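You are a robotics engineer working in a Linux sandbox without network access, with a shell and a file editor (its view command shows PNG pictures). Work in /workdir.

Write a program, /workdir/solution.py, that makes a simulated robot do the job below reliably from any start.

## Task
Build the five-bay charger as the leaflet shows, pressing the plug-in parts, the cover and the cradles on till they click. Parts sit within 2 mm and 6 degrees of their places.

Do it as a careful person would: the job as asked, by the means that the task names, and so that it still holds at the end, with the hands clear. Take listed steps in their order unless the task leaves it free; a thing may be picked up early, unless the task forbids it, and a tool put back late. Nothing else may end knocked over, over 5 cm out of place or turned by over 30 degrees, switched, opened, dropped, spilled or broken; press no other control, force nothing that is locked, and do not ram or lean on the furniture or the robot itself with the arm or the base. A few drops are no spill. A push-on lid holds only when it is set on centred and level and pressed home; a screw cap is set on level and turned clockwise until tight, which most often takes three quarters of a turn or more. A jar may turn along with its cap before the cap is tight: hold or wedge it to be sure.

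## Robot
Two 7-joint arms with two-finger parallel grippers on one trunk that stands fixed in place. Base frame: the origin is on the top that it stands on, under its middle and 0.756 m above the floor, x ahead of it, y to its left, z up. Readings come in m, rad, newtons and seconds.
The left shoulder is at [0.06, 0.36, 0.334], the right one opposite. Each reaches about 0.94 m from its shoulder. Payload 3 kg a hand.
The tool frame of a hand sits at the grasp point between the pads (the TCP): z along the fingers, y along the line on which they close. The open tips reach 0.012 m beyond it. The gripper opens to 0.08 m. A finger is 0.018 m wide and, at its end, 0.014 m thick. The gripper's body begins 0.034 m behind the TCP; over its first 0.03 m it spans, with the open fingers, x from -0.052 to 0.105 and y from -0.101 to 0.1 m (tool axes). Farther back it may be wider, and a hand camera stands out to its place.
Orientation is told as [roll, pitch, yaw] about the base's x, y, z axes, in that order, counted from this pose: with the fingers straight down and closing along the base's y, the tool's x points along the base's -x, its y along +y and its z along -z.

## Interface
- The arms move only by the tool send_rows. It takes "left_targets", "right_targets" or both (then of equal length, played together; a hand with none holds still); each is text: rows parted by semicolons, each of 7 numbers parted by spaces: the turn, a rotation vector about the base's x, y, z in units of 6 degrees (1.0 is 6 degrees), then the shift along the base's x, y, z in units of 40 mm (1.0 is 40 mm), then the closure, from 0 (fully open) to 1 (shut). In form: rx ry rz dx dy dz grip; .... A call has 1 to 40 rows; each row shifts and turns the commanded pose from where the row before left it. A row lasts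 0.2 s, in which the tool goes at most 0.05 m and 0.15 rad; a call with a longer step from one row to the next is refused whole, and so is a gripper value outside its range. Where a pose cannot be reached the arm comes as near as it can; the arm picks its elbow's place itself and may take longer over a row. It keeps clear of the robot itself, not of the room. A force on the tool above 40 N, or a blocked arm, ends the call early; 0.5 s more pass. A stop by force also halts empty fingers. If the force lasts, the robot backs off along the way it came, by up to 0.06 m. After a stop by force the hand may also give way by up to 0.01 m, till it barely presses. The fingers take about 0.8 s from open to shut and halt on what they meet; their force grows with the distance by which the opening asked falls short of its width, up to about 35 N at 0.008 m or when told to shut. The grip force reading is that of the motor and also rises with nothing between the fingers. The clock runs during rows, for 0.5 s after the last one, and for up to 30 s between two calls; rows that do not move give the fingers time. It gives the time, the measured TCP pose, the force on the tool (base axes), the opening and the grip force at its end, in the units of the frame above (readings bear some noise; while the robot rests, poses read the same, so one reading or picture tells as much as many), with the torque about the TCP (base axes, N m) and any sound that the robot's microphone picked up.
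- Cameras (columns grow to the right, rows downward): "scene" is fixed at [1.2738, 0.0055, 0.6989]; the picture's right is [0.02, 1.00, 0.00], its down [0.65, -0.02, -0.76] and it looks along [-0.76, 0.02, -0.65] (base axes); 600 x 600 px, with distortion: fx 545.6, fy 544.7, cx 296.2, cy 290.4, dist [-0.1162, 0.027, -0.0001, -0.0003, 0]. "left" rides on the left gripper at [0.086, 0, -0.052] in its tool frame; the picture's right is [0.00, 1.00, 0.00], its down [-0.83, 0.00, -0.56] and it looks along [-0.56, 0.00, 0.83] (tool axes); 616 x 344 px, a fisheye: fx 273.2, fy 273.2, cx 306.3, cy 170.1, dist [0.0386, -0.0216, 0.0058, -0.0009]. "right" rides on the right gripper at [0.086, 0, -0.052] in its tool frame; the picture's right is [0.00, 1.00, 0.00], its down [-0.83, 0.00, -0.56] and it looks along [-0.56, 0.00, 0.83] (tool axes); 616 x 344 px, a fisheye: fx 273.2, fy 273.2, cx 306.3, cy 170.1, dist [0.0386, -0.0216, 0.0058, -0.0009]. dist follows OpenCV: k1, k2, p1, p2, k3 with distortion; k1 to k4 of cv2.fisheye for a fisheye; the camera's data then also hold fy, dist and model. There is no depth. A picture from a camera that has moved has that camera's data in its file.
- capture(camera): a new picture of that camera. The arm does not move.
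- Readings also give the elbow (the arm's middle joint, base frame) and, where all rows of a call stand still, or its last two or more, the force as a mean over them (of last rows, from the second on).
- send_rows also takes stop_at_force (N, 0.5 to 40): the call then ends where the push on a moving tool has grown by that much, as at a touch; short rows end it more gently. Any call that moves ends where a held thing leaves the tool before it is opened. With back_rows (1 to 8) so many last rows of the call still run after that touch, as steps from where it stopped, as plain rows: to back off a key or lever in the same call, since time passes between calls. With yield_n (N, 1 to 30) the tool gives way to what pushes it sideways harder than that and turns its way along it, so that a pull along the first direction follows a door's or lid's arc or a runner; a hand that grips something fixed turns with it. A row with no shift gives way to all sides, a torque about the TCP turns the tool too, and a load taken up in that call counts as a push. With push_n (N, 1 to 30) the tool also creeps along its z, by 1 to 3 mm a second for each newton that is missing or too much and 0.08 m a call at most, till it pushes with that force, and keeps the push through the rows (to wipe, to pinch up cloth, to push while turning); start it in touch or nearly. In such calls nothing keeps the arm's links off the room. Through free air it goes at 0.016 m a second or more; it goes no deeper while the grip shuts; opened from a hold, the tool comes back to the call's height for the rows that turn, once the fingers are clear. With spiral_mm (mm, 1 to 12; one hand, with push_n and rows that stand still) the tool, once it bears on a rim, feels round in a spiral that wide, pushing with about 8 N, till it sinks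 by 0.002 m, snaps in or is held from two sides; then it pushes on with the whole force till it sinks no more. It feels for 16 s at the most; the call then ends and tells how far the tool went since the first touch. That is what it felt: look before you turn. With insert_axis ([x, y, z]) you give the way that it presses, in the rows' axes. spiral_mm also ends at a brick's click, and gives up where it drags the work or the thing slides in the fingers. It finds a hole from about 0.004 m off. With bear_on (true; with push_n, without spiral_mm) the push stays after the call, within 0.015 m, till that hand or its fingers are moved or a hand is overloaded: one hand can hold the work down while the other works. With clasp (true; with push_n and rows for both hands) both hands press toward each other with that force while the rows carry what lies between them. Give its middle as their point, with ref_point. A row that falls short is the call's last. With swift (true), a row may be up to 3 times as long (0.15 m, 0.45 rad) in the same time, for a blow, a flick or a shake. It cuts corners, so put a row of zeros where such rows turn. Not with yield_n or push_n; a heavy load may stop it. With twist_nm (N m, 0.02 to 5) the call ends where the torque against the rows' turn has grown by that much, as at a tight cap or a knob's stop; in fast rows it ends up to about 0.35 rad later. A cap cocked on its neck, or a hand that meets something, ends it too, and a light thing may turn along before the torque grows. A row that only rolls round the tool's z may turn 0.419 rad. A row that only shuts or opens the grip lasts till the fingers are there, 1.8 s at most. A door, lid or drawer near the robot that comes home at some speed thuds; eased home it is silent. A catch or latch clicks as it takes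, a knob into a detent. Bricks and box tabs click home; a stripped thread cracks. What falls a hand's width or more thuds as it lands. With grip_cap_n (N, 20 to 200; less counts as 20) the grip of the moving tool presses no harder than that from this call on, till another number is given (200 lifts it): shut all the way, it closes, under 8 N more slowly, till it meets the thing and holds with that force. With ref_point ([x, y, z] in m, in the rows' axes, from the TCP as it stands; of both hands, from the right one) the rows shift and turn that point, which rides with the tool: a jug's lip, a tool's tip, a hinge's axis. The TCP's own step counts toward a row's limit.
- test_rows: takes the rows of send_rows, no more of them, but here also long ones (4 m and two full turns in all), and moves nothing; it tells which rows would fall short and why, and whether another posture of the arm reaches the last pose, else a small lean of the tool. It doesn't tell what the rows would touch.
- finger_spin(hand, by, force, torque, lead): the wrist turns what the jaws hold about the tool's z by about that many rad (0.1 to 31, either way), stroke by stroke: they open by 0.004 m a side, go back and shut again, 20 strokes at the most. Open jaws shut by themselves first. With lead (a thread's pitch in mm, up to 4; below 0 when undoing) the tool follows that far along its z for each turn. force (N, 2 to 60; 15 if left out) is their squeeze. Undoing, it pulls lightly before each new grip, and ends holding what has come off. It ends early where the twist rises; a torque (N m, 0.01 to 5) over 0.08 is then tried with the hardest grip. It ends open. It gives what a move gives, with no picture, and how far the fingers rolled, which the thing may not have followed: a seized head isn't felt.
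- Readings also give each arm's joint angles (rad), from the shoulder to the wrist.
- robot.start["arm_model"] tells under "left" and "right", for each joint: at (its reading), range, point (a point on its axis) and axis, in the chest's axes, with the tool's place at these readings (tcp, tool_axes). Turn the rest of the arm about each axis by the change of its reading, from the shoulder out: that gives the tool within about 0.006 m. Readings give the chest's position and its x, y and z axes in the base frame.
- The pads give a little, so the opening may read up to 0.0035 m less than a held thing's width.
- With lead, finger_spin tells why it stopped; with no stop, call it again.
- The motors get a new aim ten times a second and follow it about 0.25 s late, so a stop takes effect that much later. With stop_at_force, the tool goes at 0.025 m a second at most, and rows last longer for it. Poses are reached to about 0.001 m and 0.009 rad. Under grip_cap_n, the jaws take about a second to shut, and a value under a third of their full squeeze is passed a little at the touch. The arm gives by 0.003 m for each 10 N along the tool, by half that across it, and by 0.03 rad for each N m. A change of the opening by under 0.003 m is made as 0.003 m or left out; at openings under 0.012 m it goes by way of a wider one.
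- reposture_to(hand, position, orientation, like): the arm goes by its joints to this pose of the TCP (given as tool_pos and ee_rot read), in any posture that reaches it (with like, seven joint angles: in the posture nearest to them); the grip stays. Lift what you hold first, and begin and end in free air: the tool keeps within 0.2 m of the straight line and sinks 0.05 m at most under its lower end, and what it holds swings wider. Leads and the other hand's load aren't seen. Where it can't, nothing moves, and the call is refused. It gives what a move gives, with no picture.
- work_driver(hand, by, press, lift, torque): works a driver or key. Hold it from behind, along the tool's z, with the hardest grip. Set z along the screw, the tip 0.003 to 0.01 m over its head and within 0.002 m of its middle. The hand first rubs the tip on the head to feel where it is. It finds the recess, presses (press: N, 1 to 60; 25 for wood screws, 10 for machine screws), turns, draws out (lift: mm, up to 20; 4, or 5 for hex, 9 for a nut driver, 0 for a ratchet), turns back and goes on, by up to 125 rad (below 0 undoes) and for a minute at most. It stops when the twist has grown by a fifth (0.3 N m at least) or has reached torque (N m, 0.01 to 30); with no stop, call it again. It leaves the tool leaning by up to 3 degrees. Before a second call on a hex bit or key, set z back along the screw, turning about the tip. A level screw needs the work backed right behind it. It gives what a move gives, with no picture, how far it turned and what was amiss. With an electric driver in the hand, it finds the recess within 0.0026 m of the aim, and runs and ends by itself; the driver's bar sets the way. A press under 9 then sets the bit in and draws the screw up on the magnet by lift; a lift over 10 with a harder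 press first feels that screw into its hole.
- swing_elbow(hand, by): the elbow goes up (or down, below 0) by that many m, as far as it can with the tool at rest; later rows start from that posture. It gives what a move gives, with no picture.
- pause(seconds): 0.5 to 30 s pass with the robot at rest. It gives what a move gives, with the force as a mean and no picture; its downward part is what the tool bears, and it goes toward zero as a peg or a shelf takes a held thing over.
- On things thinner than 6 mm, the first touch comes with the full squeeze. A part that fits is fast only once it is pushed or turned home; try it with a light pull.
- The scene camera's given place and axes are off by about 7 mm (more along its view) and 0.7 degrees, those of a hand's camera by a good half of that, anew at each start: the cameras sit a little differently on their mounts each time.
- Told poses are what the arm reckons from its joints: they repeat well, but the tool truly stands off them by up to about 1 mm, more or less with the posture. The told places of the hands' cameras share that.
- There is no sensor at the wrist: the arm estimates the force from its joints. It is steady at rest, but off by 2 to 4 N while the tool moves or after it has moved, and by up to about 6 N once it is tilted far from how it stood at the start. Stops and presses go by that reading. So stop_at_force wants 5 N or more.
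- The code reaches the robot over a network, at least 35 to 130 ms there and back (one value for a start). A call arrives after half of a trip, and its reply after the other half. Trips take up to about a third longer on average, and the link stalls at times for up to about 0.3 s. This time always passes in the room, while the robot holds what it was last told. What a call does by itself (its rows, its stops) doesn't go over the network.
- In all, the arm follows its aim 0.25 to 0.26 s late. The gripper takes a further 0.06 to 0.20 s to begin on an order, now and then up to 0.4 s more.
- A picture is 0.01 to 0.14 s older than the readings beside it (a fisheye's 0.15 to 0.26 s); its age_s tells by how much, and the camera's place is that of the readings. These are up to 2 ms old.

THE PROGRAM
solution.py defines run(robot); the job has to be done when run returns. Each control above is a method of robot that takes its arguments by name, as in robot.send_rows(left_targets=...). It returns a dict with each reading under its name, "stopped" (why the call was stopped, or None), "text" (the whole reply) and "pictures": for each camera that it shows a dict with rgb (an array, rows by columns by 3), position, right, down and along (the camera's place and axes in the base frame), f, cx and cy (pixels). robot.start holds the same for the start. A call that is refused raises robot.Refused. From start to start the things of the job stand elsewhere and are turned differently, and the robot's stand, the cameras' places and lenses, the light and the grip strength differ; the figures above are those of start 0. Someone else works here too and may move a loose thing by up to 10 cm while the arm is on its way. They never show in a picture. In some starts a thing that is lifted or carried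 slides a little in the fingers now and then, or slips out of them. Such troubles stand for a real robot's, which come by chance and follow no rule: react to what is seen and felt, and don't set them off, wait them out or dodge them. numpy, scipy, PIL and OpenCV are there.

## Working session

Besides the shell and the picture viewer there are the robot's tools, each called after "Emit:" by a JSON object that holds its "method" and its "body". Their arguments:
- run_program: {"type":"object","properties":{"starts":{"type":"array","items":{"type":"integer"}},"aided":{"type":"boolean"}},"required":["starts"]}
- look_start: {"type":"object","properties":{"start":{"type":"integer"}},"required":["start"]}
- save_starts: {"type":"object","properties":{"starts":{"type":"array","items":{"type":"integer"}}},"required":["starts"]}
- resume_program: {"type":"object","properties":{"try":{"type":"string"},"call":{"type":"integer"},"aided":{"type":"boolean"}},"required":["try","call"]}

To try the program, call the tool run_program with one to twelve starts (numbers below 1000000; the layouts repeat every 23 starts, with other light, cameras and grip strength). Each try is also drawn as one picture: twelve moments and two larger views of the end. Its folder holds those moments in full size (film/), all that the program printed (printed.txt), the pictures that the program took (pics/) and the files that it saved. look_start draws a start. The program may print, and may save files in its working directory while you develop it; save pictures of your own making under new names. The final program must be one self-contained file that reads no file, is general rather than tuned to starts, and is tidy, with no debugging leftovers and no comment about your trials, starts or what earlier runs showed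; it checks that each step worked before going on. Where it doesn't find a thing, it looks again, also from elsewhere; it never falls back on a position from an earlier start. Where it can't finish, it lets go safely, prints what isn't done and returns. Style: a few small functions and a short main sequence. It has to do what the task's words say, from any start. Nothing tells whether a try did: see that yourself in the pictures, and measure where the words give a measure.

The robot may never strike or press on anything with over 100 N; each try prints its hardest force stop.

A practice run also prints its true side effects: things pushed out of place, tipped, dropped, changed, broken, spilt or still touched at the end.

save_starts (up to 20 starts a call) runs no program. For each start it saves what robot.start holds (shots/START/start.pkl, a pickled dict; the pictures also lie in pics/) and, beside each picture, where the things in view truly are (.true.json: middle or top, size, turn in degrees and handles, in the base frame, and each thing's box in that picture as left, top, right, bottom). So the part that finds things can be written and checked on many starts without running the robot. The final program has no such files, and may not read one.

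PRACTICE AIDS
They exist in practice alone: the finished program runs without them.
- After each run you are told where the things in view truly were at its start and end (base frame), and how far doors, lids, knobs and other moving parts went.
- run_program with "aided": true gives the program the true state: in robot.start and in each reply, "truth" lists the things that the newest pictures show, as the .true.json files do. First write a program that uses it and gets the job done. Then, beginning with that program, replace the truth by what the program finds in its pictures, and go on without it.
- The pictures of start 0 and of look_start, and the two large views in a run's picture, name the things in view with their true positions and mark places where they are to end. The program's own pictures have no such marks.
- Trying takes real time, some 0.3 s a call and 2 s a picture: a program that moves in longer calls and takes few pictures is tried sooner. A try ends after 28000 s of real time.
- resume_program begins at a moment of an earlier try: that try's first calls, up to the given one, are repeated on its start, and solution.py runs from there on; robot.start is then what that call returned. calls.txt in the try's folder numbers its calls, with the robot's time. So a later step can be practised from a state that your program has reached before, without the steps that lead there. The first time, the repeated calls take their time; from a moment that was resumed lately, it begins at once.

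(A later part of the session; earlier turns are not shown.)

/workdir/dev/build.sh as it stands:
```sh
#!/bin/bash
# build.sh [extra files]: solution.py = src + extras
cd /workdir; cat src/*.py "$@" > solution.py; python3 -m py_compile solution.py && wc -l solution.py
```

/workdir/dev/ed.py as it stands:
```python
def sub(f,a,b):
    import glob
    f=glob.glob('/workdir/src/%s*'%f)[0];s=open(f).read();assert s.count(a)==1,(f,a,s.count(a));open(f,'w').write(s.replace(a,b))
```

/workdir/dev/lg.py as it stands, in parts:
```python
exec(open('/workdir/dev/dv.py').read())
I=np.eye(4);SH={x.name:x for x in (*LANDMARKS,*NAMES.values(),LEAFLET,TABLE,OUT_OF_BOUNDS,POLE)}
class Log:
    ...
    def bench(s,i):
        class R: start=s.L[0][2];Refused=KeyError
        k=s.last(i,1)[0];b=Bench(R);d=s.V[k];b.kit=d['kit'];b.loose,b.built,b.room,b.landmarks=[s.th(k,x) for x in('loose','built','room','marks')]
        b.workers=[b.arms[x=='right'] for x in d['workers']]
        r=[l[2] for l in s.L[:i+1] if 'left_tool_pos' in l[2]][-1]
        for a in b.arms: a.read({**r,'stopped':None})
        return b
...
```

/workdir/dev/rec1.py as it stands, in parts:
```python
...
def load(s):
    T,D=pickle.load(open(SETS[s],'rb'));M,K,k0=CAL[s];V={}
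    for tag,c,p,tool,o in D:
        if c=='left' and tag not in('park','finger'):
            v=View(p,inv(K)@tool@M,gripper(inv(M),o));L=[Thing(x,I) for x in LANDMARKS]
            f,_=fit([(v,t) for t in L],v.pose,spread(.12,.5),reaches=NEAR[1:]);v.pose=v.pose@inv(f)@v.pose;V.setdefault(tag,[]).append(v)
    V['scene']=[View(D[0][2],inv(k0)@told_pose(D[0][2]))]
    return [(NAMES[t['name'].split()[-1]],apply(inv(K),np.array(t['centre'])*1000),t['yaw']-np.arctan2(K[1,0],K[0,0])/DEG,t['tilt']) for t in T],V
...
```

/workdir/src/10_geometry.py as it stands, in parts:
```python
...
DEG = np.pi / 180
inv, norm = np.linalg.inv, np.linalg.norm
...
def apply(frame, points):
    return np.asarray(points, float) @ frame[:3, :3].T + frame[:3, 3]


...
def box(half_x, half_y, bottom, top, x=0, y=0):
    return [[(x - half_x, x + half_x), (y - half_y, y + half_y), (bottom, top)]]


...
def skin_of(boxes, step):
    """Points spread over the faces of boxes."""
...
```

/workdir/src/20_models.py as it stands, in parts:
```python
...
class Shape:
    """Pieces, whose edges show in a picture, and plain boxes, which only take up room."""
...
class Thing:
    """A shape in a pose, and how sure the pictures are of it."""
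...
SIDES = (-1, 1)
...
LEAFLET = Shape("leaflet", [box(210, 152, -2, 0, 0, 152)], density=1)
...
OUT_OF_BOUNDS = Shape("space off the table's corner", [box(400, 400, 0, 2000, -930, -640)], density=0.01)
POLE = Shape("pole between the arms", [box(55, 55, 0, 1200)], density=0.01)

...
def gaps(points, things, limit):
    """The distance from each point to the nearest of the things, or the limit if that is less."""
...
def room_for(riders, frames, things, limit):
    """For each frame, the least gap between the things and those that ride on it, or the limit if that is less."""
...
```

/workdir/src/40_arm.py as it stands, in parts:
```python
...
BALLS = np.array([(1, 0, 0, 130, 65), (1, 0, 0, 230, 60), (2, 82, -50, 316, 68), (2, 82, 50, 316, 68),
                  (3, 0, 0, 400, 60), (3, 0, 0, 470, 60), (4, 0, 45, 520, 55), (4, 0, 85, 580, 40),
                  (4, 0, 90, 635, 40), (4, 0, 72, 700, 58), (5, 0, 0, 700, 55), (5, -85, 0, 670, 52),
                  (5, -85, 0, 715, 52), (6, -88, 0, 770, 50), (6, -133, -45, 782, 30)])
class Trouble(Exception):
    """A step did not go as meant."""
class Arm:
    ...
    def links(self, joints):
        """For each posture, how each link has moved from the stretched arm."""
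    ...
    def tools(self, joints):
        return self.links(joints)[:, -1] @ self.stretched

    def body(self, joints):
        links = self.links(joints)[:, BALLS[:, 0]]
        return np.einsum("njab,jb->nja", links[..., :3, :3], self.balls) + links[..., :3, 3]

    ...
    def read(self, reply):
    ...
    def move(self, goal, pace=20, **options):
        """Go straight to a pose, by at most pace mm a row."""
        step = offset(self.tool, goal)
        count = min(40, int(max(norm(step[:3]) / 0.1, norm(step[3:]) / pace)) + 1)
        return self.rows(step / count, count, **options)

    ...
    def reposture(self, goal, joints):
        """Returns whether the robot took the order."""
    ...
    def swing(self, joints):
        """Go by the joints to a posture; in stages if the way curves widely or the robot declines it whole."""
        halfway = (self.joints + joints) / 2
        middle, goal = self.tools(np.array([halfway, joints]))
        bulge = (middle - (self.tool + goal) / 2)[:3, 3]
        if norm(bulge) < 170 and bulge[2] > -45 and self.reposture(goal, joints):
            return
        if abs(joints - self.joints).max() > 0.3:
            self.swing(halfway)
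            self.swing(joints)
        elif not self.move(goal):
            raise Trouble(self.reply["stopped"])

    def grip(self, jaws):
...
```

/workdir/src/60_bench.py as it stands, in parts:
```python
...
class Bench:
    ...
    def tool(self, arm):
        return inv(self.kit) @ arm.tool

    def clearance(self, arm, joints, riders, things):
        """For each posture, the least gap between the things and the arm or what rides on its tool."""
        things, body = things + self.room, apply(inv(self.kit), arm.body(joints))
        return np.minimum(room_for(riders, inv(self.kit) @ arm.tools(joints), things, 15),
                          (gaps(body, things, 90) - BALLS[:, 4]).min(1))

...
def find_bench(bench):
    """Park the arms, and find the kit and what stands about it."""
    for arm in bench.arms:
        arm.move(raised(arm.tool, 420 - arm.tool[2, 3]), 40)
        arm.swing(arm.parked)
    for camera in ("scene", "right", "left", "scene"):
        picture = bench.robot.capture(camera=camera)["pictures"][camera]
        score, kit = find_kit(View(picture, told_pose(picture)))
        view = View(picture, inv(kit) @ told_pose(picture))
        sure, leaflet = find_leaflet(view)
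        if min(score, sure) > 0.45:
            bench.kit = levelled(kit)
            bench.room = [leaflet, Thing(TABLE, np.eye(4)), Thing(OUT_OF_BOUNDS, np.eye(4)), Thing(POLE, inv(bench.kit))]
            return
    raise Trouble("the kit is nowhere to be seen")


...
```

```bash
cd /workdir; cat > dev/q7.py <<'E'
exec(open('/workdir/dev/lg.py').read())
np.set_printoptions(suppress=True,precision=2,linewidth=200)
rows=pickle.load(open('v/ref2.pkl','rb'));b=Log('016_start9').bench(100);out=[]
for r in rows:
    if abs(r['j']-r['j0']).max()<1.4 or r['gf']<10 or r['tilt'].max()<35: continue
    a=b.arms[r['side']=='right'];J=np.linspace(r['j0'],r['j'],41);T=a.tools(J)
    ups=T[:,2,:3];t=np.arccos(np.clip(ups@ups[0],-1,1))/DEG
    k='REF' if r['ref'] else 'ALT' if abs(r['got']-r['j']).max()>.2 else '   '
    out.append((r['t']/abs(r['j']-r['j0']).max(),r['run'],r['i'],k,'%.0f %.0f'%(t.max(),t[-1]),r['j0'],r['j'],round(r['t'],1)))
for o in sorted(out,key=lambda o:(o[3],o[5][6])): 
    if o[3].strip() or abs(o[5]-o[6]).max()>1.9: print(*o[1:])
E
python3 dev/q7.py | sed 's/  */ /g;s/0\././g'
```

```text
016_start13 431 80 80 [ .07 .8 .02 1.46 .04 1.4 -3.07] [-.45 .95 .69 1.68 .83 .33 1.23] 7.5
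016_start13 355 80 80 [ .05 .81 .03 1.46 .03 1.41 -3.06] [-.45 .95 .69 1.68 .82 .32 1.24] 7.5
016_start13 513 80 80 [ .06 .8 .02 1.46 .04 1.41 -3.06] [-.45 .94 .69 1.69 .82 .33 1.24] 7.5
015_start7 387 32 32 [-.04 1.04 .07 1.03 . 1.58 -3.03] [-.24 1.03 .37 1.29 .37 .96 -.85] 3.9
015_start5 396 80 80 [-.07 .79 .07 1.49 .02 1.39 -3.02] [-.54 .97 .68 1.64 .79 .32 1.28] 7.6
016_start5 229 80 80 [-.08 .79 .08 1.5 .01 1.38 -3. ] [-.04 1.15 .03 .89 .08 1.97 .12] 5.4
016_start15 554 38 38 [-.15 .96 .08 1.2 .17 1.45 -2.72] [-.27 .99 .37 1.38 .45 .88 -.69] 3.6
016_start9 510 80 80 [-.22 .85 .12 1.39 .16 1.38 -2.72] [-.52 .96 .79 1.76 .82 .17 1.27] 7.3
015_start14 201 25 1 [ .23 1.18 -.15 1.08 -.24 .22 -2.6 ] [ .63 .9 -.08 1.29 -.2 1.61 -.35] 3.8
016_start1 317 80 80 [ .6 .42 .17 2.16 .37 .95 -2.6 ] [-.46 .97 .65 1.61 .79 .37 1.28] 6.6
016_start1 413 80 80 [ .61 .42 .18 2.18 .38 .94 -2.59] [-.46 .97 .65 1.61 .79 .37 1.28] 6.6
016_start5 470 80 80 [-.31 .64 .21 1.82 .4 1. -2.35] [-.54 .97 .68 1.64 .78 .32 1.29] 6.5
016_start15 613 26 0 [ .34 1.1 -.21 1.09 -.39 .37 -2.29] [ .98 .55 -.01 1.8 -.02 1.49 -.03] 3.9
015_start14 459 80 80 [-.41 .59 .3 1.94 .54 .75 -2.07] [-.47 .97 .59 1.55 .79 .45 1.29] 6.0
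016_start9 237 80 80 [-.02 .92 .34 1.5 .33 .44 -1.19] [-.5 1. .56 1.49 .77 .48 1.3 ] 5.3
015_start8 385 90 90 [ .43 1.17 -.34 1. -.59 1.21 -1.16] [ .29 1.04 -.07 1.02 -.18 1.74 -3.49] 4.5
015_start5 344 90 90 [ .67 1.1 -.3 1.1 -.62 1.23 -1.08] [ .7 .85 -.05 1.38 -.12 1.59 -3.35] 4.6
013_start17 318 80 80 [ .29 .86 .38 1.65 .29 .3 -1.06] [-.03 1.03 .34 1.27 .67 1.06 1.1 ] 4.3
015_start7 468 72 72 [-.18 1.01 .33 1.32 .29 .93 -1.05] [-.44 1.02 .66 1.56 .74 .33 1.35] 4.5
015_start14 371 72 72 [-.26 1. .38 1.34 .34 .93 -.91] [-.43 .99 .69 1.62 .75 .28 1.35] 4.2
016_start15 375 70 70 [-.24 1.02 .3 1.25 .37 1.04 -.9 ] [-.43 1.01 .56 1.49 .76 .48 1.31] 4.0
015_start14 537 70 70 [-.26 .9 .32 1.47 .39 .94 -.9 ] [-.47 .97 .59 1.55 .79 .45 1.28] 3.9
015_start7 388 72 72 [-.24 1.03 .37 1.29 .38 .95 -.85] [-.45 1.02 .66 1.56 .75 .33 1.34] 4.1
015_start7 262 72 72 [-.22 1.06 .41 1.31 .32 .88 -.8 ] [-.39 1.06 .76 1.59 .62 .17 1.47] 4.2
015_start14 257 90 90 [ .37 .57 -.26 2.01 -1.79 .44 -.7 ] [ .1 .84 .16 1.42 .39 1.41 -2.48] 4.0
016_start15 555 70 70 [-.28 .99 .38 1.39 .45 .88 -.69] [-.39 1.02 .67 1.57 .74 .31 1.34] 3.7
015_start14 315 90 90 [ .36 .58 -.25 2.01 -1.81 .45 -.68] [ .71 .77 -.06 1.51 -.16 1.53 -3.4 ] 4.9
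016_start4 263 90 90 [ .3 .89 -.16 1.4 -.45 1.54 -.62] [ .54 .86 -.03 1.33 -.07 1.64 -3.27] 5.0
016_start1 261 90 90 [ .61 .51 .59 2.03 -.85 1.5 -.37] [ .7 .79 -.07 1.35 -.18 1.67 -3.46] 5.4
013_start0 350 90 90 [ .19 1.06 -.09 1.06 -.14 1.87 -.26] [ .58 1.01 -.08 1.09 -.2 1.69 -3.51] 5.7
013_start0 293 88 88 [ .18 1.02 -.08 1.13 -.15 1.81 -.26] [ .74 .84 -.04 1.39 -.12 1.59 -3.33] 5.4
016_start4 321 90 90 [-.01 .94 -.06 1.26 -.12 1.8 -.2 ] [ .38 1. -.07 1.09 -.16 1.72 -3.45] 5.6
015_start8 219 80 80 [-.03 .88 -.06 1.37 -.09 1.76 -.15] [-.25 .94 .13 1.23 .27 1.35 -2.45] 4.6
015_start5 227 90 90 [-.06 1.14 .03 .91 .11 1.96 .17] [ .62 .98 -.07 1.16 -.16 1.67 -3.44] 6.0
015_start2 371 90 90 [-.16 .77 .04 1.58 .18 1.64 .2 ] [ .41 .92 -.06 1.23 -.16 1.66 -3.42] 5.7
015_start2 311 90 90 [-.17 .77 .05 1.58 .16 1.65 .2 ] [ .46 .88 -.05 1.3 -.13 1.64 -3.37] 5.7
016_start9 374 90 90 [ .03 1.21 -.47 .84 .71 2.01 .29] [ .65 .8 -.06 1.47 -.17 1.54 -3.42] 6.0
016_start13 263 90 90 [-.08 1.06 .08 1.07 .29 1.82 .41] [ .82 .78 -.05 1.51 -.13 1.54 -3.35] 5.9
015_start5 304 90 90 [-.21 .98 .1 1.23 .32 1.71 .45] [ .54 1.03 -.09 1.06 -.2 1.7 -3.53] 6.2
016_start5 342 91 91 [-.21 1. .1 1.2 .33 1.74 .48] [ .54 1.02 -.09 1.07 -.2 1.69 -3.53] 6.2
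015_start8 353 90 90 [-.39 .89 .17 1.4 .41 1.56 .57] [ .35 .98 -.06 1.14 -.15 1.7 -3.43] 6.1
015_start8 295 90 90 [-.39 .89 .17 1.39 .41 1.56 .58] [ .5 .86 -.02 1.34 -.06 1.64 -3.25] 5.9
015_start2 489 80 80 [ .24 .69 -.24 1.8 2.48 .29 .72] [ .26 .42 .2 2.48 -.2 -.26 -.06] 6.5
016_start5 608 81 80 [-.38 .76 .48 1.8 1.55 .29 .84] [-.16 .86 .37 1.62 .34 .36 -1.16] 5.4
015_start5 533 81 80 [-.36 .75 .46 1.8 1.56 .31 .85] [-.15 .86 .36 1.62 .34 .37 -1.16] 5.4
016_start17 555 80 80 [.11 1.07 .24 1.13 .54 1.46 .86] [ .19 .82 .41 1.71 .34 .33 -1.21] 3.9
016_start13 299 90 90 [-.2 .81 .3 1.63 .72 1.1 .87] [ .66 .93 -.09 1.23 -.21 1.62 -3.53] 6.8
015_start15 271 90 90 [-.2 .87 .3 1.39 .63 1.25 .99] [ .73 .72 -.07 1.48 -.18 1.61 -3.43] 6.8
016_start15 264 90 90 [-.2 .88 .3 1.38 .63 1.26 1. ] [ .72 .72 -.07 1.49 -.17 1.6 -3.43] 6.7
013_start17 679 80 80 [.34 1.16 .18 .92 .49 1.36 1.04] [ .03 .98 .29 1.31 .56 .99 -1.95] 6.8
015_start2 256 90 90 [-.43 .66 .61 1.9 1.06 .47 1.09] [ .63 .73 -.01 1.44 -.03 1.68 -3.2 ] 7.4
016_start4 488 82 80 [-.89 .94 .76 1.75 .84 .21 1.25] [-.21 1.02 .12 1.1 .26 1.42 -2.45] 7.3
013_start0 459 81 80 [-.34 1.07 .72 1.54 .63 .15 1.53] [-.12 .84 .37 1.66 .35 .34 -1.16] 5.4
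016_start15 512 ALT 38 38 [-.15 .96 .08 1.19 .17 1.45 -2.71] [-.29 .99 .32 1.34 .47 .97 -.71] 3.1
016_start9 485 ALT 80 80 [-.23 .83 .13 1.42 .15 1.36 -2.71] [-.49 1. .56 1.48 .77 .48 1.31] 5.7
016_start17 528 ALT 80 80 [.1 1.07 .24 1.12 .53 1.46 .86] [ .35 1.04 .25 1.24 .34 .56 -1.14] 2.9
015_start7 466 REF 80 80 [ .08 1.01 -. 1.09 -.17 1.54 -3.44] [-.44 1.02 .66 1.56 .74 .33 1.35] nan
015_start14 369 REF 80 80 [-.09 1.02 .06 1.06 -.08 1.59 -3.17] [-.43 .99 .69 1.62 .75 .28 1.35] nan
016_start15 373 REF 80 80 [-.05 1.05 .04 1.02 -.03 1.6 -3.11] [-.43 1.01 .56 1.49 .76 .48 1.31] nan
015_start14 535 REF 80 80 [-.07 .84 .07 1.39 -.02 1.44 -3.07] [-.47 .97 .59 1.55 .79 .45 1.28] nan
015_start7 260 REF 80 80 [-.04 1.06 .07 1. -.01 1.6 -3.04] [-.39 1.06 .76 1.59 .62 .17 1.47] nan
015_start7 386 REF 80 80 [-.04 1.04 .07 1.03 . 1.58 -3.03] [-.45 1.02 .66 1.56 .75 .33 1.34] nan
016_start17 498 REF 77 0 [ .46 1.16 -.13 1.17 -.15 .13 -2.77] [.46 .69 .08 1.81 1.84 .15 1.04] nan
016_start17 499 REF 77 77 [ .46 1.16 -.13 1.17 -.15 .13 -2.77] [ .46 .93 -.03 1.49 .85 .14 -.86] nan
016_start15 553 REF 80 80 [-.15 .96 .08 1.2 .17 1.45 -2.72] [-.39 1.02 .67 1.57 .74 .31 1.34] nan
016_start15 511 REF 80 80 [-.15 .96 .08 1.19 .17 1.45 -2.71] [-.43 1.01 .57 1.48 .77 .48 1.3 ] nan
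016_start3 241 REF 80 80 [ 1.14 1.08 -.52 1.32 -.74 .45 -1.42] [ .72 .99 -.28 1.35 -.34 .49 1.14] nan
016_start17 502 REF 77 77 [ .47 .93 -.05 1.48 .87 .14 -.88] [.46 .69 .08 1.81 1.84 .15 1.04] nan
015_start7 316 REF 90 90 [ .23 .64 -.06 1.88 -2.14 .35 -.67] [ .67 1.02 -.06 1.08 -.15 1.71 -3.43] nan
016_start17 329 REF 90 90 [.18 .7 .43 1.88 1.58 .36 .8 ] [ .16 .19 .18 2.58 1.2 .72 -2.56] nan
015_start14 433 REF 38 10 [ .41 1.26 -.53 .91 1.38 1.01 1.48] [ .34 .62 -.25 1.88 -.51 .83 -.99] nan
```

```bash
cd /workdir; cat > dev/q3.py <<'E'
exec(open('/workdir/dev/lg.py').read())
np.set_printoptions(suppress=True,precision=2,linewidth=200)
L=Log('016_start9')
b=L.bench(402);a=b.arms[0]
P=apply(b.kit@b.room[0].pose,skin_of(LEAFLET.boxes,5))
K=a.links(a.joints[None])[0]
Q=apply(inv(K[1]),P)-a.pivots[0]
d=np.hypot(Q[:,0],Q[:,1])+1000*((Q[:,2]<-50)|(Q[:,2]>350));print(Q[np.argsort(d)[:3]],P[np.argsort(d)[:3]])
print(apply(inv(b.kit),a.body(a.joints[None]))[0].round())
print(L.L[402][2]['text'][-500:], L.L[402][2]['clock'])
print(apply(b.kit@b.room[0].pose,[(-210,0,0),(210,0,0),(-210,304,0),(210,304,0)]))
print([ (i,l[1]) for i,l in enumerate(L.L) if l[0]=='capture' and l[1]['camera']=='scene'])
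E
python3 dev/q3.py; grep -n "leant" runs/01[3-6]*/notes.txt | cut -c1-140; ls runs/016_start9/film
```

```text
[[102.73  20.55 118.24]
 [103.33  21.09 116.42]
 [103.13  25.28 119.8 ]] [[187.   301.56 260.97]
 [185.92 302.92 259.96]
 [190.93 304.65 260.93]]
[[-276.  403.  358.]
 [-242.  312.  380.]
 [-126.  257.  365.]
 [-196.  217.  307.]
 [ -93.  142.  320.]
 [ -43.  123.  274.]
 [ -40.  104.  210.]
 [ -25.   82.  142.]
 [  10.   66.  103.]
 [  68.   51.   73.]
 [ 119.   61.  123.]
 [  88.  -10.  169.]
 [ 119.  -23.  140.]
 [ 157.  -43.  105.]
 [ 121.  -76.   63.]]
.2226, 0.6689]
right_ee_rot: [0.002, -0.004, 0.347]
right_ft_force: [2.0, -1.4, -1.3]
right_wrist_torque: [0.02, 0.3, 0.23]
right_opening: 0.0802
right_grasp_force: 0.0
right_joint angles: [0.328, -0.302, 0.014, 1.503, 0.005, 1.937, -0.003]
right_elbow: [0.0449, -0.364, 0.6599]
left joints allow a turn about the tool's z of: [2.269, -5.061]
the left forearm leant on something, up to 7 N
chest position: [-0.0002, -0.0, 0.3342]
chest axes: [[1.0, 0.0, 0.0002], [0.0, 1.0, 0.0], [-0.0002, 0.0, 1.0]] 691.0
[[279.73 180.41  -1.97]
 [609.88 440.01  -5.14]
 [187.   301.56 260.97]
 [517.15 561.16 257.8 ]]
[(5, {'camera': 'scene'})]
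runs/013_start17/notes.txt:177:[472] TEXT ['the left forearm leant on something, up to 36 N', 'hardest press of base, trunk or arm so far: 3
runs/013_start17/notes.txt:190:[485] TEXT ['the left forearm leant on something, up to 35 N', 'hardest press of base, trunk or arm so far: 4
runs/013_start17/notes.txt:203:[498] TEXT ['the left forearm leant on something, up to 29 N', 'hardest press of base, trunk or arm so far: 4
runs/013_start17/notes.txt:204:[499] TEXT ['the left forearm leant on something, up to 31 N', 'hardest press of base, trunk or arm so far: 4
runs/013_start17/notes.txt:237:[548] TEXT ['the left forearm leant on something, up to 28 N', 'hardest press of base, trunk or arm so far: 4
runs/013_start17/notes.txt:250:[561] TEXT ['the left forearm leant on something, up to 29 N', 'hardest press of base, trunk or arm so far: 4
runs/013_start17/notes.txt:263:[574] TEXT ['the left forearm leant on something, up to 24 N', 'hardest press of base, trunk or arm so far: 4
runs/013_start17/notes.txt:276:[587] TEXT ['the left forearm leant on something, up to 21 N', 'hardest press of base, trunk or arm so far: 4
runs/013_start17/notes.txt:277:[588] TEXT ['the left forearm leant on something, up to 26 N', 'hardest press of base, trunk or arm so far: 4
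runs/013_start17/notes.txt:310:[637] TEXT ['the left forearm leant on something, up to 9 N', 'hardest press of base, trunk or arm so far: 45
runs/013_start17/notes.txt:311:[638] TEXT ['the left forearm leant on something, up to 10 N', 'hardest press of base, trunk or arm so far: 4
runs/013_start17/notes.txt:314:[639] TEXT ['the left forearm leant on something, up to 11 N', 'hardest press of base, trunk or arm so far: 4
runs/013_start17/notes.txt:315:[640] TEXT ['the left forearm leant on something, up to 11 N', 'hardest press of base, trunk or arm so far: 4
runs/013_start17/notes.txt:330:[655] TEXT ['the left upper arm leant on something, up to 12 N', 'hardest press of base, trunk or arm so far:
runs/016_start17/notes.txt:191:[528] TEXT ['the left forearm leant on something, up to 32 N', 'stopped (left hand): the arm was blocked (for
runs/016_start17/notes.txt:193:[529] TEXT ['the left forearm leant on something, up to 21 N']
runs/016_start9/notes.txt:149:[402] TEXT ['the left forearm leant on something, up to 7 N']
runs/016_start9/notes.txt:150:[403] TEXT ['the left forearm leant on something, up to 7 N']
runs/016_start9/notes.txt:187:[485] TEXT ['the left forearm leant on something, up to 34 N', 'stopped (left hand): the arm was blocked (fore
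runs/016_start9/notes.txt:189:[486] TEXT ['the left forearm leant on something, up to 14 N']
00_0s.png
01_33s.png
02_70s.png
03_147s.png
04_206s.png
05_290s.png
06_407s.png
07_565s.png
08_796s.png
09_930s.png
10_1089s.png
11_1249s.png
```

```bash
cd /workdir; cp -r src src_bak4; cat dev/ed.py; cat > /tmp/e.py <<'E'
exec(open('/workdir/dev/ed.py').read())
sub('40','''        """Go by the joints to a posture; in stages if the way curves widely or the robot declines it whole."""
        halfway = (self.joints + joints) / 2
        middle, goal = self.tools(np.array([halfway, joints]))
        bulge = (middle - (self.tool + goal) / 2)[:3, 3]
        if norm(bulge) < 170 and bulge[2] > -45 and self.reposture(goal, joints):
            return
        if abs(joints - self.joints).max() > 0.3:
            self.swing(halfway)
            self.swing(joints)
        elif not self.move(goal):
            raise Trouble(self.reply["stopped"])
''','''        """Go by the joints to a posture, in stages so short that the robot has little choice of way."""
        span, goal = abs(joints - self.joints).max(), self.tools(joints[None])[0]
        if span < 1.1 and self.reposture(goal, joints):
            return
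        if span > 0.3:
            self.swing((self.joints + joints) / 2)
            self.swing(joints)
        elif not self.move(goal):
            raise Trouble(f"the {self.side} arm can't get there")
''')
sub('40','''        """Go straight to a pose, by at most pace mm a row."""''','''        """Go straight to a pose, by at most pace mm a row. Returns whether it got there."""''')
sub('40','''        return self.rows(step / count, count, **options)''','''        return self.rows(step / count, count, **options) and norm((self.tool - goal)[:3, 3]) < 4''')
sub('20','''POLE = Shape("pole between the arms", [box(55, 55, 0, 1200)], density=0.01)''','''STAND = Shape("the arms' feet and the pole between them", [box(55, 55, 0, 1200)],
              [b for s in SIDES for half in ((110, 60), (90, 90), (60, 110)) for b in box(*half, 0, 200, 60, s * 360)], 0.01)''')
sub('60','Thing(POLE,','Thing(STAND,')
sub('60','''        """For each posture, the least gap between the things and the arm or what rides on its tool."""
        things, body = things + self.room, apply(inv(self.kit), arm.body(joints))
        return np.minimum(room_for(riders, inv(self.kit) @ arm.tools(joints), things, 15),
                          (gaps(body, things, 90) - BALLS[:, 4]).min(1))''','''        """For each posture, the least gap between the things and what rides on the tool, or the arm and anything."""
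        things, body = things + self.room, apply(inv(self.kit), arm.body(joints))
        return np.minimum(room_for(riders, inv(self.kit) @ arm.tools(joints), things, 15),
                          (gaps(body, {*things, *self.things()}, 90) - BALLS[:, 4]).min(1))''')
E
python3 /tmp/e.py; sed -i 's/OUT_OF_BOUNDS,POLE)}/OUT_OF_BOUNDS,STAND)};SH["pole between the arms"]=STAND/' dev/lg.py; grep -ln POLE dev/*.py
for d in runs/01[3-6]_*; do echo "== $d"; awk '/inspect controller module/{f=1} /inspect contact block/{f=0} f' $d/notes.txt | grep -E "plan|down|spiral|went|push|SEATED" | awk '/plan/{p=$0;next} /down/{print p} {print}' | sed 's/  */ /g;s/0\././g' | cut -c1-110; done 2>/dev/null | head -150
```

```text
def sub(f,a,b):
    import glob
    f=glob.glob('/workdir/src/%s*'%f)[0];s=open(f).read();assert s.count(a)==1,(f,a,s.count(a));open(f,'w').write(s.replace(a,b))
dev/plan1.py
dev/plan2.py
dev/res.py
dev/x2.py
== runs/013_start0
[185] plan 4.92 left 22.0 [ . . -8.] twist 0 tilt [1, 0, 0] [-23. -11. 21.6] [. . 1.]
[202] down [.33 .03 .13 1.09 .07 4.68] [-.3 -.7 .2] 
[203] TEXT ['the left tool went since the first touch: [-.003, .0014, -.0005]', 'stopped in row 12 (left hand)
[203] spiral [-.24 -1.11 .31 -1.81 1.37 3.78] [ .4 1.7 -.2]
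[204] push [-.84 -1.84 .21 -2.01 .87 -3.52] [ . -1.1 3.3] True [-.21 .13 -1. ]
[213] SEATED controller module [-1.61 -2.83 2.22 -.87 3.53 4.56] .5
[220] push [ 8.16 5.06 -.28 -.31 -.43 .68] [-1.5 1.6 3.2] True [-.21 .13 -1. ]
[229] SEATED controller module [ 7.38 1.22 1.36 -.88 2.06 2.99] .44
[236] push [-.17 -.84 -.27 -.11 -.03 -.32] [-.8 1.4 3.3] True [-.21 .13 -1. ]
[245] SEATED controller module [ 6.88 1.68 -.88 -.37 1.62 2.73] .42
[252] push [-.19 -1. .31 -.41 .07 -.92] [-.1 2.8 3.7] True [-.21 .13 -1. ]
== runs/013_start17
[207] plan 6.43 left 22.0 [ . . -7.] twist 0 tilt [10, 10, 10] [-23. -11. 21.6] [. . 1.]
[220] down [ .05 -.13 -.04 .15 -.39 3.45] [-.4 .7 7.8] 
[221] push [-.73 -.79 -.07 .45 -.49 -1.25] [-1.3 -1.2 31.5] True [-.16 .19 -1. ]
[230] SEATED controller module [ .36 1.37 -.58 -.11 .14 .43] .55
== runs/014_start0
== runs/015_start14
[193] plan 6.17 left 22.0 [ . . -1.] twist 0 tilt [40, 40, 40] [-23. -11. 21.6] [. . 1.]
[206] down [ .23 .12 .13 -.2 -.48 4.87] [-1.3 -1.1 1.5] 
[207] TEXT ['the left tool went since the first touch: [.0011, .0012, -.0022]', 'stopped in row 12 (left hand)
[208] spiral [-.3 .4 -.34 1. 1.22 2.47] [-.4 -1.3 -1.1]
[210] push [-.18 .01 -.28 1. .62 .47] [-3.9 1.6 31.7] True [-.22 .12 -1. ]
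[219] SEATED controller module [-.28 1.13 -.52 .25 .08 .33] .59
== runs/015_start15
[223] plan 4.37 left 22.0 [ . . -8.] twist 0 tilt [0, 0, 0] [-23. -11. 21.6] [. . 1.]
[242] down [ .08 -.15 -.05 .32 .19 4.23] [. .1 1.2] 
[243] TEXT ['the left tool went since the first touch: [-.0034, -.0002, -.0014]', 'stopped in row 12 (left han
[244] spiral [ .13 -1.48 .77 -2.98 .09 2.93] [-.4 -.3 1.6]
[246] push [-.5 -2.1 .72 -2.68 .29 -2.77] [ .5 1. 3.4] True [-.22 .12 -1. ]
[255] SEATED controller module [-.07 1.16 .59 -.16 .02 .29] .61
== runs/015_start2
[214] plan 4.37 left 22.0 [ . . -8.] twist 0 tilt [0, 0, 0] [-23. -11. 21.6] [. . 1.]
[227] down [ .16 -.23 .05 .02 .22 4.4 ] [-.9 -.6 1. ] 
[228] TEXT ['the left tool went since the first touch: [-.0034, .0005, -.0006]', 'stopped in row 12 (left hand
[229] spiral [-.08 -1.73 .12 -2.98 .62 3.6 ] [-.6 -1.7 1.8]
[231] push [-.64 -2.6 .13 -2.78 .62 -1.3 ] [-1.9 .2 31.3] True [-.22 .12 -1. ]
[240] SEATED controller module [-1.89 1.52 .04 .13 -.04 .44] .57
== runs/015_start5
[217] plan 8.35 left 22.0 [ 4.5 . -11. ] twist 0 tilt [50, 40, 40] [-23. -11. 21.6] [. . 1.]
[234] down [ .13 .14 -.08 .37 .14 5.13] [-2.2 .6 .8] 
[235] TEXT ['the left tool went since the first touch: [-.0015, -.0028, -.0021]', 'stopped in row 12 (left han
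[236] spiral [ .93 -.22 1.32 -.73 -2.96 2.93] [-1.6 3. .5]
[238] push [ .76 -.37 1.03 -.63 -3.16 -.37] [-3. 2.2 32.3] True [-.22 .12 -1. ]
[247] SEATED controller module [ 7.32 -.13 -.54 -.16 -.66 1.2 ] .49
[255] push [ -36.57 47.37 -169.26 -6.93 8.04 .03] [-2.4 .5 31.8] True [-.22 .12 -1. ]
[264] SEATED controller module [-1.12 1.14 .1 -.32 -.01 .36] .51
== runs/015_start7
[195] plan 4.43 left 22.0 [ . . -6.] twist 0 tilt [10, 10, 10] [-23. -11. 21.6] [. . 1.]
[210] down [-.14 .32 .19 .12 .03 4.5 ] [-1.4 -1.2 1. ] 
[211] TEXT ['the left tool went since the first touch: [-.0028, .0014, -.0017]', 'stopped in row 12 (left hand
[212] spiral [-.69 -.78 .24 -2.68 1.13 2.8 ] [-.3 -.8 1.1]
[214] push [-1.04 -1.66 .16 -2.08 1.13 .1 ] [ .3 -1.6 3.3] True [-.22 .11 -1. ]
[223] SEATED controller module [-.15 1.04 .01 -.18 .19 .43] .63
== runs/015_start8
[233] plan 4.8 left 14.0 [ . . -11.] twist 0 tilt [2, 0, 0] [-23. -11. 21.6] [. . 1.]
[246] down [ .28 -.03 .11 .81 -.68 4.25] [. 1. 2.4] 
[247] TEXT ['the left tool went since the first touch: [-.0038, .0004, -.0038]', 'heard: snap', 'stopped in ro
[248] spiral [-.37 -1.46 .1 -2.89 -.08 .25] [-1.3 .3 2.9]
[250] push [-.61 -2.2 .09 -1.99 -.38 -1.85] [-3.2 1.7 31.5] True [-.24 .09 -1. ]
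[259] SEATED controller module [-2. 2.01 -.43 .14 .16 .47] .5
== runs/016_start1
[193] plan 4.44 left 22.0 [ . . -7.] twist 0 tilt [11, 10, 10] [-23. -11. 21.6] [. . 1.]
[210] down [-.04 -.14 -.39 .45 -.27 3.75] [.7 .7 2.9] 
[211] TEXT ['the left tool went since the first touch: [-.0024, -.0001, -.0016]', 'stopped in row 12 (left han
[212] spiral [ .01 -1.25 .3 -1.55 -.77 2.15] [ .8 -.3 1.9]
[214] push [-.58 -2.24 .29 -1.45 -.47 -1.45] [ .5 -1. 3.9] True [-.22 .11 -1. ]
[223] SEATED controller module [ .26 1.12 .62 -.14 -.05 .16] .61
== runs/016_start13
[195] plan 4.37 left 22.0 [ . . -8.] twist 0 tilt [0, 0, 0] [-23. -11. 21.6] [. . 1.]
[210] down [-.15 .32 .03 .04 -.56 3.96] [-.7 .5 4.3] 
[211] TEXT ['the left tool went since the first touch: [-.0023, .002, -.0037]', 'heard: snap', 'stopped in row
[212] spiral [-.74 -.82 -.2 -2.06 1.44 .26] [ .2 -1.6 2.2]
[214] push [-1.33 -1.51 -.19 -1.66 1.24 -.94] [-1.4 -.3 3.4] True [-.2 .15 -1. ]
[223] SEATED controller module [-.12 1.71 -.42 .17 .15 .49] .53
== runs/016_start15
[220] plan 4.37 left 22.0 [ . . -8.] twist 0 tilt [1, 0, 0] [-23. -11. 21.6] [. . 1.]
[235] down [-.05 .01 .17 .09 -.05 3.87] [-.2 .6 1.4] 
[236] TEXT ['the left tool went since the first touch: [.0023, .0012, -.0012]', 'stopped in row 12 (left hand)
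[237] spiral [-.02 .5 -.4 2.59 1.15 2.67] [.3 .4 1.2]
[239] push [-.43 -.36 -.41 1.99 1.25 -3.23] [ 1.4 .5 29.2] True [-.22 .12 -1. ]
[248] SEATED controller module [ .58 1.38 -.73 .24 .22 .4 ] .58
== runs/016_start17
[203] plan 6.44 left 22.0 [ . . -7.] twist 0 tilt [10, 10, 10] [-23. -11. 21.6] [. . 1.]
[216] down [-.1 -.45 -.04 .59 -.99 3.13] [-1.3 .6 8.5] 
[218] push [-.88 -.87 -.05 .59 -.79 -1.37] [-1.4 -2.1 3.7] True [-.16 .19 -1. ]
[227] SEATED controller module [ .58 1.19 -1.38 . -.2 .06] .6
== runs/016_start3
[196] plan 5.07 right 14.0 [ 1.5 . -1. ] twist 0 tilt [0, 0, 0] [-23. -11. 21.6] [. . 1.]
[214] down [ .02 -.02 .06 .67 -.04 4.79] [-1. .8 1.4] 
[215] TEXT ['the right tool went since the first touch: [-.0016, -.0029, .0]', 'stopped in row 12 (right hand)
[216] spiral [ .82 -.59 -.45 -.03 -2.04 4.69] [.8 1.1 1.3]
[218] push [ 1.05 -1.24 -.44 -1.33 -2.04 .69] [-.1 .2 1.5] True [-.22 -.11 -1. ]
[227] SEATED controller module [ 1.52 -.46 -1.12 -.38 .07 .7 ] .62
== runs/016_start4
[219] plan 4.99 left 22.0 [-4.5 . -8. ] twist 0 tilt [0, 0, 0] [-23. -11. 21.6] [. . 1.]
[234] down [ .04 -.21 .09 .01 -.45 5.16] [-.7 1.5 -.4] 
[235] TEXT ['the left tool went since the first touch: [-.0009, -.002, -.0018]', 'stopped in row 12 (left hand
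[236] spiral [ .31 -1. 1.13 -.99 -2.25 3.46] [ .3 .4 -1.6]
[238] push [-.27 -1.56 1.25 -1.09 -2.15 -4.04] [-1.1 2.2 3.5] True [-.23 .09 -1. ]
[247] SEATED controller module [.6 1.05 .81 .11 .08 .4 ] .6
== runs/016_start5
[270] plan 4.8 left 14.0 [ . . -11.] twist 0 tilt [2, 0, 0] [-23. -11. 21.6] [. . 1.]
[287] down [-.2 -.18 .34 .75 .67 5.58] [-.9 .3 1.3] 
[288] TEXT ['the left tool went since the first touch: [-.0028, .0012, -.0008]', 'stopped in row 12 (left hand
[289] spiral [-1.03 -.7 .51 -1.95 1.97 4.88] [-2.7 .5 .4]
[291] push [-1.32 -1.44 .62 -1.85 1.37 1.78] [-4.6 1.4 31.6] False [-.22 .12 -1. ]
[293] push [-1.73 -2.13 .49 -2.85 1.67 -1.42] [-.9 .6 .6] True [-.31 .15 -1. ]
[302] SEATED controller module [-2.15 .96 .47 -.17 .48 .88] .49
== runs/016_start9
[199] plan 4.37 left 22.0 [ . . -8.] twist 0 tilt [2, 0, 0] [-23. -11. 21.6] [. . 1.]
[212] down [-.27 -.05 .24 .16 -.64 3.16] [ .3 -1.2 -.4] 
[214] push [-.69 -.93 .36 -.04 -.24 -2.14] [-.3 -1.3 29.9] True [-.23 .1 -1. ]
[223] SEATED controller module [ .3 1.42 -.27 .04 .15 .48] .57
```

```bash
cd /workdir; cat > dev/sp.py <<'E'
import glob,re,sys,collections
C=collections.defaultdict(list)
for d in sorted(sum([glob.glob('runs/%s_*'%a) for a in sys.argv[1:]],[])):
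    part=None;cur=None
    for l in open(d+'/notes.txt'):
        m=re.search(r'inspect ([a-z ]+) \[',l)
        if m: part=m[1].split()[-1]
        nums=lambda:[float(x) for x in re.findall(r'-?\d+\.\d*',l.split(']',1)[1])]
        if '] down' in l: cur=[d[5:].replace('_start','/')+':'+l[1:].split(']')[0],'d%.1f'%nums()[5]];C[part].append(cur)
        elif 'went since' in l: cur.append(l.split('hand):')[-1][1:40].strip("']\n"))
        elif '] spiral' in l: n=nums();cur.append('r%.1f z%.1f'%((n[3]**2+n[4]**2)**.5,n[5]))
        elif '] push' in l and cur: cur.append('p%.1f%s'%(nums()[5],'*'*('True' in l)))
        elif 'TROUBLE' in l and cur: cur.append('TROUBLE');cur=None
        elif 'SEATED' in l: cur=None
for p in C:
    if p in ('module','block','cradle','cover'):
        print(p,len(C[p]),'direct:',' '.join(c[1][1:] for c in C[p] if len(c)==3))
        for c in sorted(C[p],key=lambda c:c[1]):
            if len(c)!=3: print('  ',*c)
E
python3 dev/sp.py 015 016; grep -h "went since" runs/016_start1/notes.txt | head -3 | cut -c1-500
```

```text
module 14 direct: 3.1 3.2
   016/1:210 d3.8 it sank and bears again, or is held fro r1.7 z2.1 p-1.4*
   016/15:235 d3.9 it sank and bears again, or is held fro r2.8 z2.7 p-3.2*
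   016/13:210 d4.0 it sank and bears again, or is held fro r2.5 z0.3 p-0.9*
   015/15:242 d4.2 it sank and bears again, or is held fro r3.0 z2.9 p-2.8*
   015/8:246 d4.2 it sank and bears again, or is held fro r2.9 z0.2 p-1.9*
   015/2:227 d4.4 it sank and bears again, or is held fro r3.0 z3.6 p-1.3*
   015/7:210 d4.5 it sank and bears again, or is held fro r2.9 z2.8 p0.1*
   016/3:214 d4.8 it sank and bears again, or is held fro r2.0 z4.7 p0.7*
   015/14:206 d4.9 it sank and bears again, or is held fro r1.6 z2.5 p0.5*
   015/5:234 d5.1 it sank and bears again, or is held fro r3.0 z2.9 p-0.4*
   016/4:234 d5.2 it sank and bears again, or is held fro r2.5 z3.5 p-4.0*
   016/5:287 d5.6 it sank and bears again, or is held fro r2.8 z4.9 p1.8 p-1.4*
block 68 direct: 1.8 2.1 1.8 3.4 1.3 1.5 1.0 2.0 1.5 1.9 1.6 1.5 1.8 1.3 1.3 0.8 1.1 1.7 3.4 1.3 0.7 1.5 0.9 1.5 2.1 1.1 1.3 2.5 1.6 2.1 1.8 1.6 1.5 1.6 1.2 1.5 1.4 1.8 1.1 1.5 1.5 1.0 3.3 1.2 2.7 1.9
   016/4:368 d1.3 p-3.0 p-3.1 373] TEXT ['the left tool went since th p-2.8 p-3.3 TROUBLE
   015/15:335 d3.5 p-0.0* TROUBLE
   016/13:270 d3.7 271] TEXT ['the left tool went since th r3.0 z1.5 p-1.2*
   016/3:405 d3.7 it sank and bears again, or is held fro r3.3 z1.7 p-0.0*
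   015/2:462 d3.8 it sank and bears again, or is held fro r3.1 z0.3 p0.2*
   016/13:542 d3.8 it sank and bears again, or is held fro r3.4 z1.5 p0.4*
   015/14:264 d3.9 it sank and bears again, or is held fro r1.2 z0.6 p0.3*
   015/15:276 d3.9 it sank and bears again, or is held fro r1.2 z0.0 p-1.7*
   016/15:406 d3.9 it sank and bears again, or is held fro r0.7 z0.6 p-0.1*
   015/5:315 d4.0 it sank and bears again, or is held fro r2.3 z1.4 p-0.8*
   016/15:666 d4.0 it sank and bears again, or is held fro r3.4 z1.8 p-0.3*
   016/17:471 d4.0 it sank and bears again, or is held fro r2.4 z0.6 p-0.5*
   016/4:272 d4.1 it sank and bears again, or is held fro r2.0 z1.1 p-2.0*
   016/5:643 d4.3 it sank and bears again, or is held fro r0.9 z0.8 p0.4*
   016/1:344 d4.4 it sank and bears again, or is held fro r1.6 z2.2 p0.8*
   016/1:563 d4.5 it sank and bears again, or is held fro r2.6 z2.0 p0.5*
   016/3:469 d4.5 it sank and bears again, or is held fro r2.0 z2.1 p0.6*
   016/5:503 d4.5 it sank and bears again, or is held fro r2.6 z1.0 p0.3*
   015/8:528 d4.6 it sank and bears again, or is held fro r1.2 z0.6 p0.5*
   016/17:585 d4.9 it sank and bears again, or is held fro r0.2 z0.7 p0.5*
   015/8:304 d5.2 it sank and bears again, or is held fro r1.5 z0.8 p-0.1*
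   015/2:322 d5.5 it sank and bears again, or is held fro r3.3 z1.1 p-4.0*
cover 13 direct: 2.2 0.8 1.4 1.3 1.7 1.5 1.1 1.4 1.4 1.2 1.1 1.6 0.7
cradle 70 direct: 1.5 1.4 1.8 1.9 2.5 2.2 1.7 1.6 2.9 1.4 2.5 1.0 1.7 2.2 1.6 2.4 1.9 2.1 1.7 1.9 2.4 1.5 2.4 2.2 1.8 2.2 2.7 1.9 2.5 2.0 2.1 1.6 2.6 1.8 2.1 1.9 1.2 2.4 1.6 2.0 2.2 2.5 1.8 2.3 2.3 3.3
   016/4:581 d4.2 it sank and bears again, or is held fro r1.5 z1.5 p0.0*
   016/9:699 d4.4 it sank and bears again, or is held fro r1.8 z1.5 p0.4*
   015/8:630 d4.5 it sank and bears again, or is held fro r1.7 z1.6 p0.3*
   016/1:666 d4.5 it sank and bears again, or is held fro r2.9 z4.4 p4.2 p4.1 673] TEXT ['the left tool went since th p4.2 p3.7 TROUBLE
   016/3:749 d4.5 it sank and bears again, or is held fro r1.3 z1.8 p0.5*
   016/1:767 d4.6 it sank and bears again, or is held fro r2.3 z4.8 p4.4 p4.3 774] TEXT ['the left tool went since th p4.3 p4.0 TROUBLE
   016/4:619 d4.8 it sank and bears again, or is held fro r1.8 z1.9 p0.2*
   016/15:843 d4.9 it sank and bears again, or is held fro r2.4 z0.8 p0.7*
   016/1:739 d5.0 it sank and bears again, or is held fro r2.5 z5.2 TROUBLE
   016/1:833 d5.0 it sank and bears again, or is held fro r2.3 z5.1 TROUBLE
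   016/3:676 d5.0 it sank and bears again, or is held fro r2.1 z1.8 p0.2*
   015/5:828 d5.1 it sank and bears again, or is held fro r1.7 z2.2 p0.9*
   016/1:971 d5.1 it sank and bears again, or is held fro r2.2 z1.8 p0.2*
   016/3:638 d5.1 it sank and bears again, or is held fro r2.2 z2.7 p1.0*
   016/1:627 d5.2 it sank and bears again, or is held fro r3.1 z5.2 TROUBLE
   015/14:787 d5.3 it sank and bears again, or is held fro r2.1 z2.5 p1.1*
   016/1:933 d5.4 it sank and bears again, or is held fro r1.9 z5.3 TROUBLE
   016/1:799 d5.5 it sank and bears again, or is held fro r0.2 z2.4 p1.0* TROUBLE
   016/1:895 d5.5 it sank and bears again, or is held fro r2.3 z5.5 TROUBLE
   015/5:904 d5.6 it sank and bears again, or is held fro r1.7 z2.5 p0.9*
   016/1:700 d5.7 it sank and bears again, or is held fro r1.7 z2.8 p1.6*
   016/5:779 d5.7 it sank and bears again, or is held fro r2.9 z2.6 p1.2*
   015/7:722 d5.9 it sank and bears again, or is held fro r2.8 z2.8 p1.2*
   016/17:789 d5.9 it sank and bears again, or is held fro r3.2 z2.1 p0.5*
[211] TEXT ['the left tool went since the first touch: [-0.0024, -0.0001, -0.0016]', 'stopped in row 12 (left hand): it sank and bears again, or is held from two sides; the commanded pose is now the measured one']
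[345] TEXT ['the left tool went since the first touch: [-0.0017, -0.0009, 0.0002]', 'stopped in row 12 (left hand): it sank and bears again, or is held from two sides; the commanded pose is now the measured one']
[564] TEXT ['the left tool went since the first touch: [-0.0028, 0.0012, -0.0023]', 'stopped in row 12 (left hand): it sank and bears again, or is held from two sides; the commanded pose is now the measured one']
```

```bash
cd /workdir; ls runs | tail -8; for r in 019 020; do cat runs/${r}_*/notes.txt | sed 's/  */ /g;s/0\././g' | cut -c1-170 | head -40; echo; done; tail -22 runs/020_*/solution.py; cat dev/res.py dev/m_board.py
```

```text
016_start4
016_start5
016_start9
017_start1
018_start1
019_start1
020_start1
021_start1
[2] TEXT ['the left tool went since the first touch: [-.0018, -.0009, -.0017]', 'stopped in row 12 (left hand): it sank and bears again, or is held from two sides; the co
[11] TEXT ['heard: snap']
[28] time 79.83 1.88

[14] TEXT ["stopped in row 13 (left hand): the force on the tool changed by as much as was asked; the commanded pose now lies on the row's line, as far along as the tool 
[16] time 32.3 .74

class _Rec:
    def __init__(s,r): s._r=r; s.start=r.start; s.Refused=r.Refused; _LOG.append(('start',{},r.start))
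    def __getattr__(s,n):
        f=getattr(s._r,n)
        def g(**k):
            try: o=f(**k)
            except s.Refused as e: note('REFUSED',n,str(e)); _LOG.append((n,k,{'refused':str(e)})); raise
            _LOG.append((n,k,{**o,'pictures':{c:{**p,'rgb':cv2.imencode('.png',p['rgb'])[1]} for c,p in o.get('pictures',{}).items()}}))
            if n!='capture' and extra(o): note('TEXT',extra(o))
            return o
        return g
_VIEWS={}
_snap=Bench.snap
def _snap2(b,arm):
    v=_snap(b,arm);f=lambda L:[(t.shape.name,t.pose) for t in L]
    _VIEWS[len(_LOG)-1]=dict(pose=v.pose,side=arm.side,mount=arm.mount,opening=arm.opening,kit=b.kit,tool=arm.tool,load=f(arm.load),loose=f(b.loose),built=f(b.built),room=f(b.room),marks=f(b.landmarks),workers=[a.side for a in b.workers]);return v
Bench.snap=_snap2
_run=run
def run(robot):
    r=_Rec(robot);t=time.time()
    try: _run(r)
    finally: note('time',time.time()-t,time.process_time());pickle.dump((_LOG,_VIEWS),open('log.pkl','wb'))
# res.py run call script : solution.py = src + state of that moment + script (defines test(bench))
exec(open('/workdir/dev/lg.py').read())
import base64,os
G=Log(sys.argv[1]);i=int(sys.argv[2]);j=min(k for k in G.V if k>i);d=dict(G.V[j]);d['mounts']={v['side']:v['mount'] for k,v in G.V.items() if k<=j or k>100}
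open('/tmp/state.py','w').write('''
import base64
_S=pickle.loads(base64.b64decode(%r))
_SH={x.name:x for x in (*LANDMARKS,INLET,BAR,BOARD,MODULE,BLOCK,COVER,CRADLE,LEAFLET,TABLE,OUT_OF_BOUNDS,POLE)}
def tru(bench,*names):
    T=_LOG[-1][2].get('truth',[]);return [(t['name'].split()[-1],apply(inv(_S['kit']),np.array(t['centre'])*1000).round(1),t['tilt']) for t in T if t['name'].split()[-1] in names]
def run(robot):
    b=Bench(robot);b.kit=_S['kit'];b.loose,b.built,b.room,b.landmarks=[[Thing(_SH[n],f) for n,f in _S[x]] for x in('loose','built','room','marks')]
    b.workers=[b.arms[x=='right'] for x in _S['workers']]
    for a in b.workers: a.mount=_S['mounts'][a.side]
    test(b)
'''%base64.b64encode(pickle.dumps(d)))
os.system('bash /workdir/dev/build.sh dev/x1.py /tmp/state.py %s dev/rec.py'%sys.argv[3])

def measure(b,V=None):
    B=b.host(BLOCK);B.pose=BOARD.seats[0];V=[on_host(b,b.landmarks[0],v) for v in V or b.views(B.middle,150)]
    f,_=fit([(v,B) for v in V],B.pose,spread(2,2) if len(V)>1 else spread((.2,.1,2),(1,2,.2)),b.things(),WIDE[4:]);e=o6(B.pose,f)
    print('rx%.1f ry%.1f x%.1f y-%+.1f y+%+.1f z%.1f;'%(e[0],e[1],e[3],e[4]-103*e[2]*DEG,e[4]+103*e[2]*DEG,e[5]),tru(b,'board','inlet'));return B,f
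```

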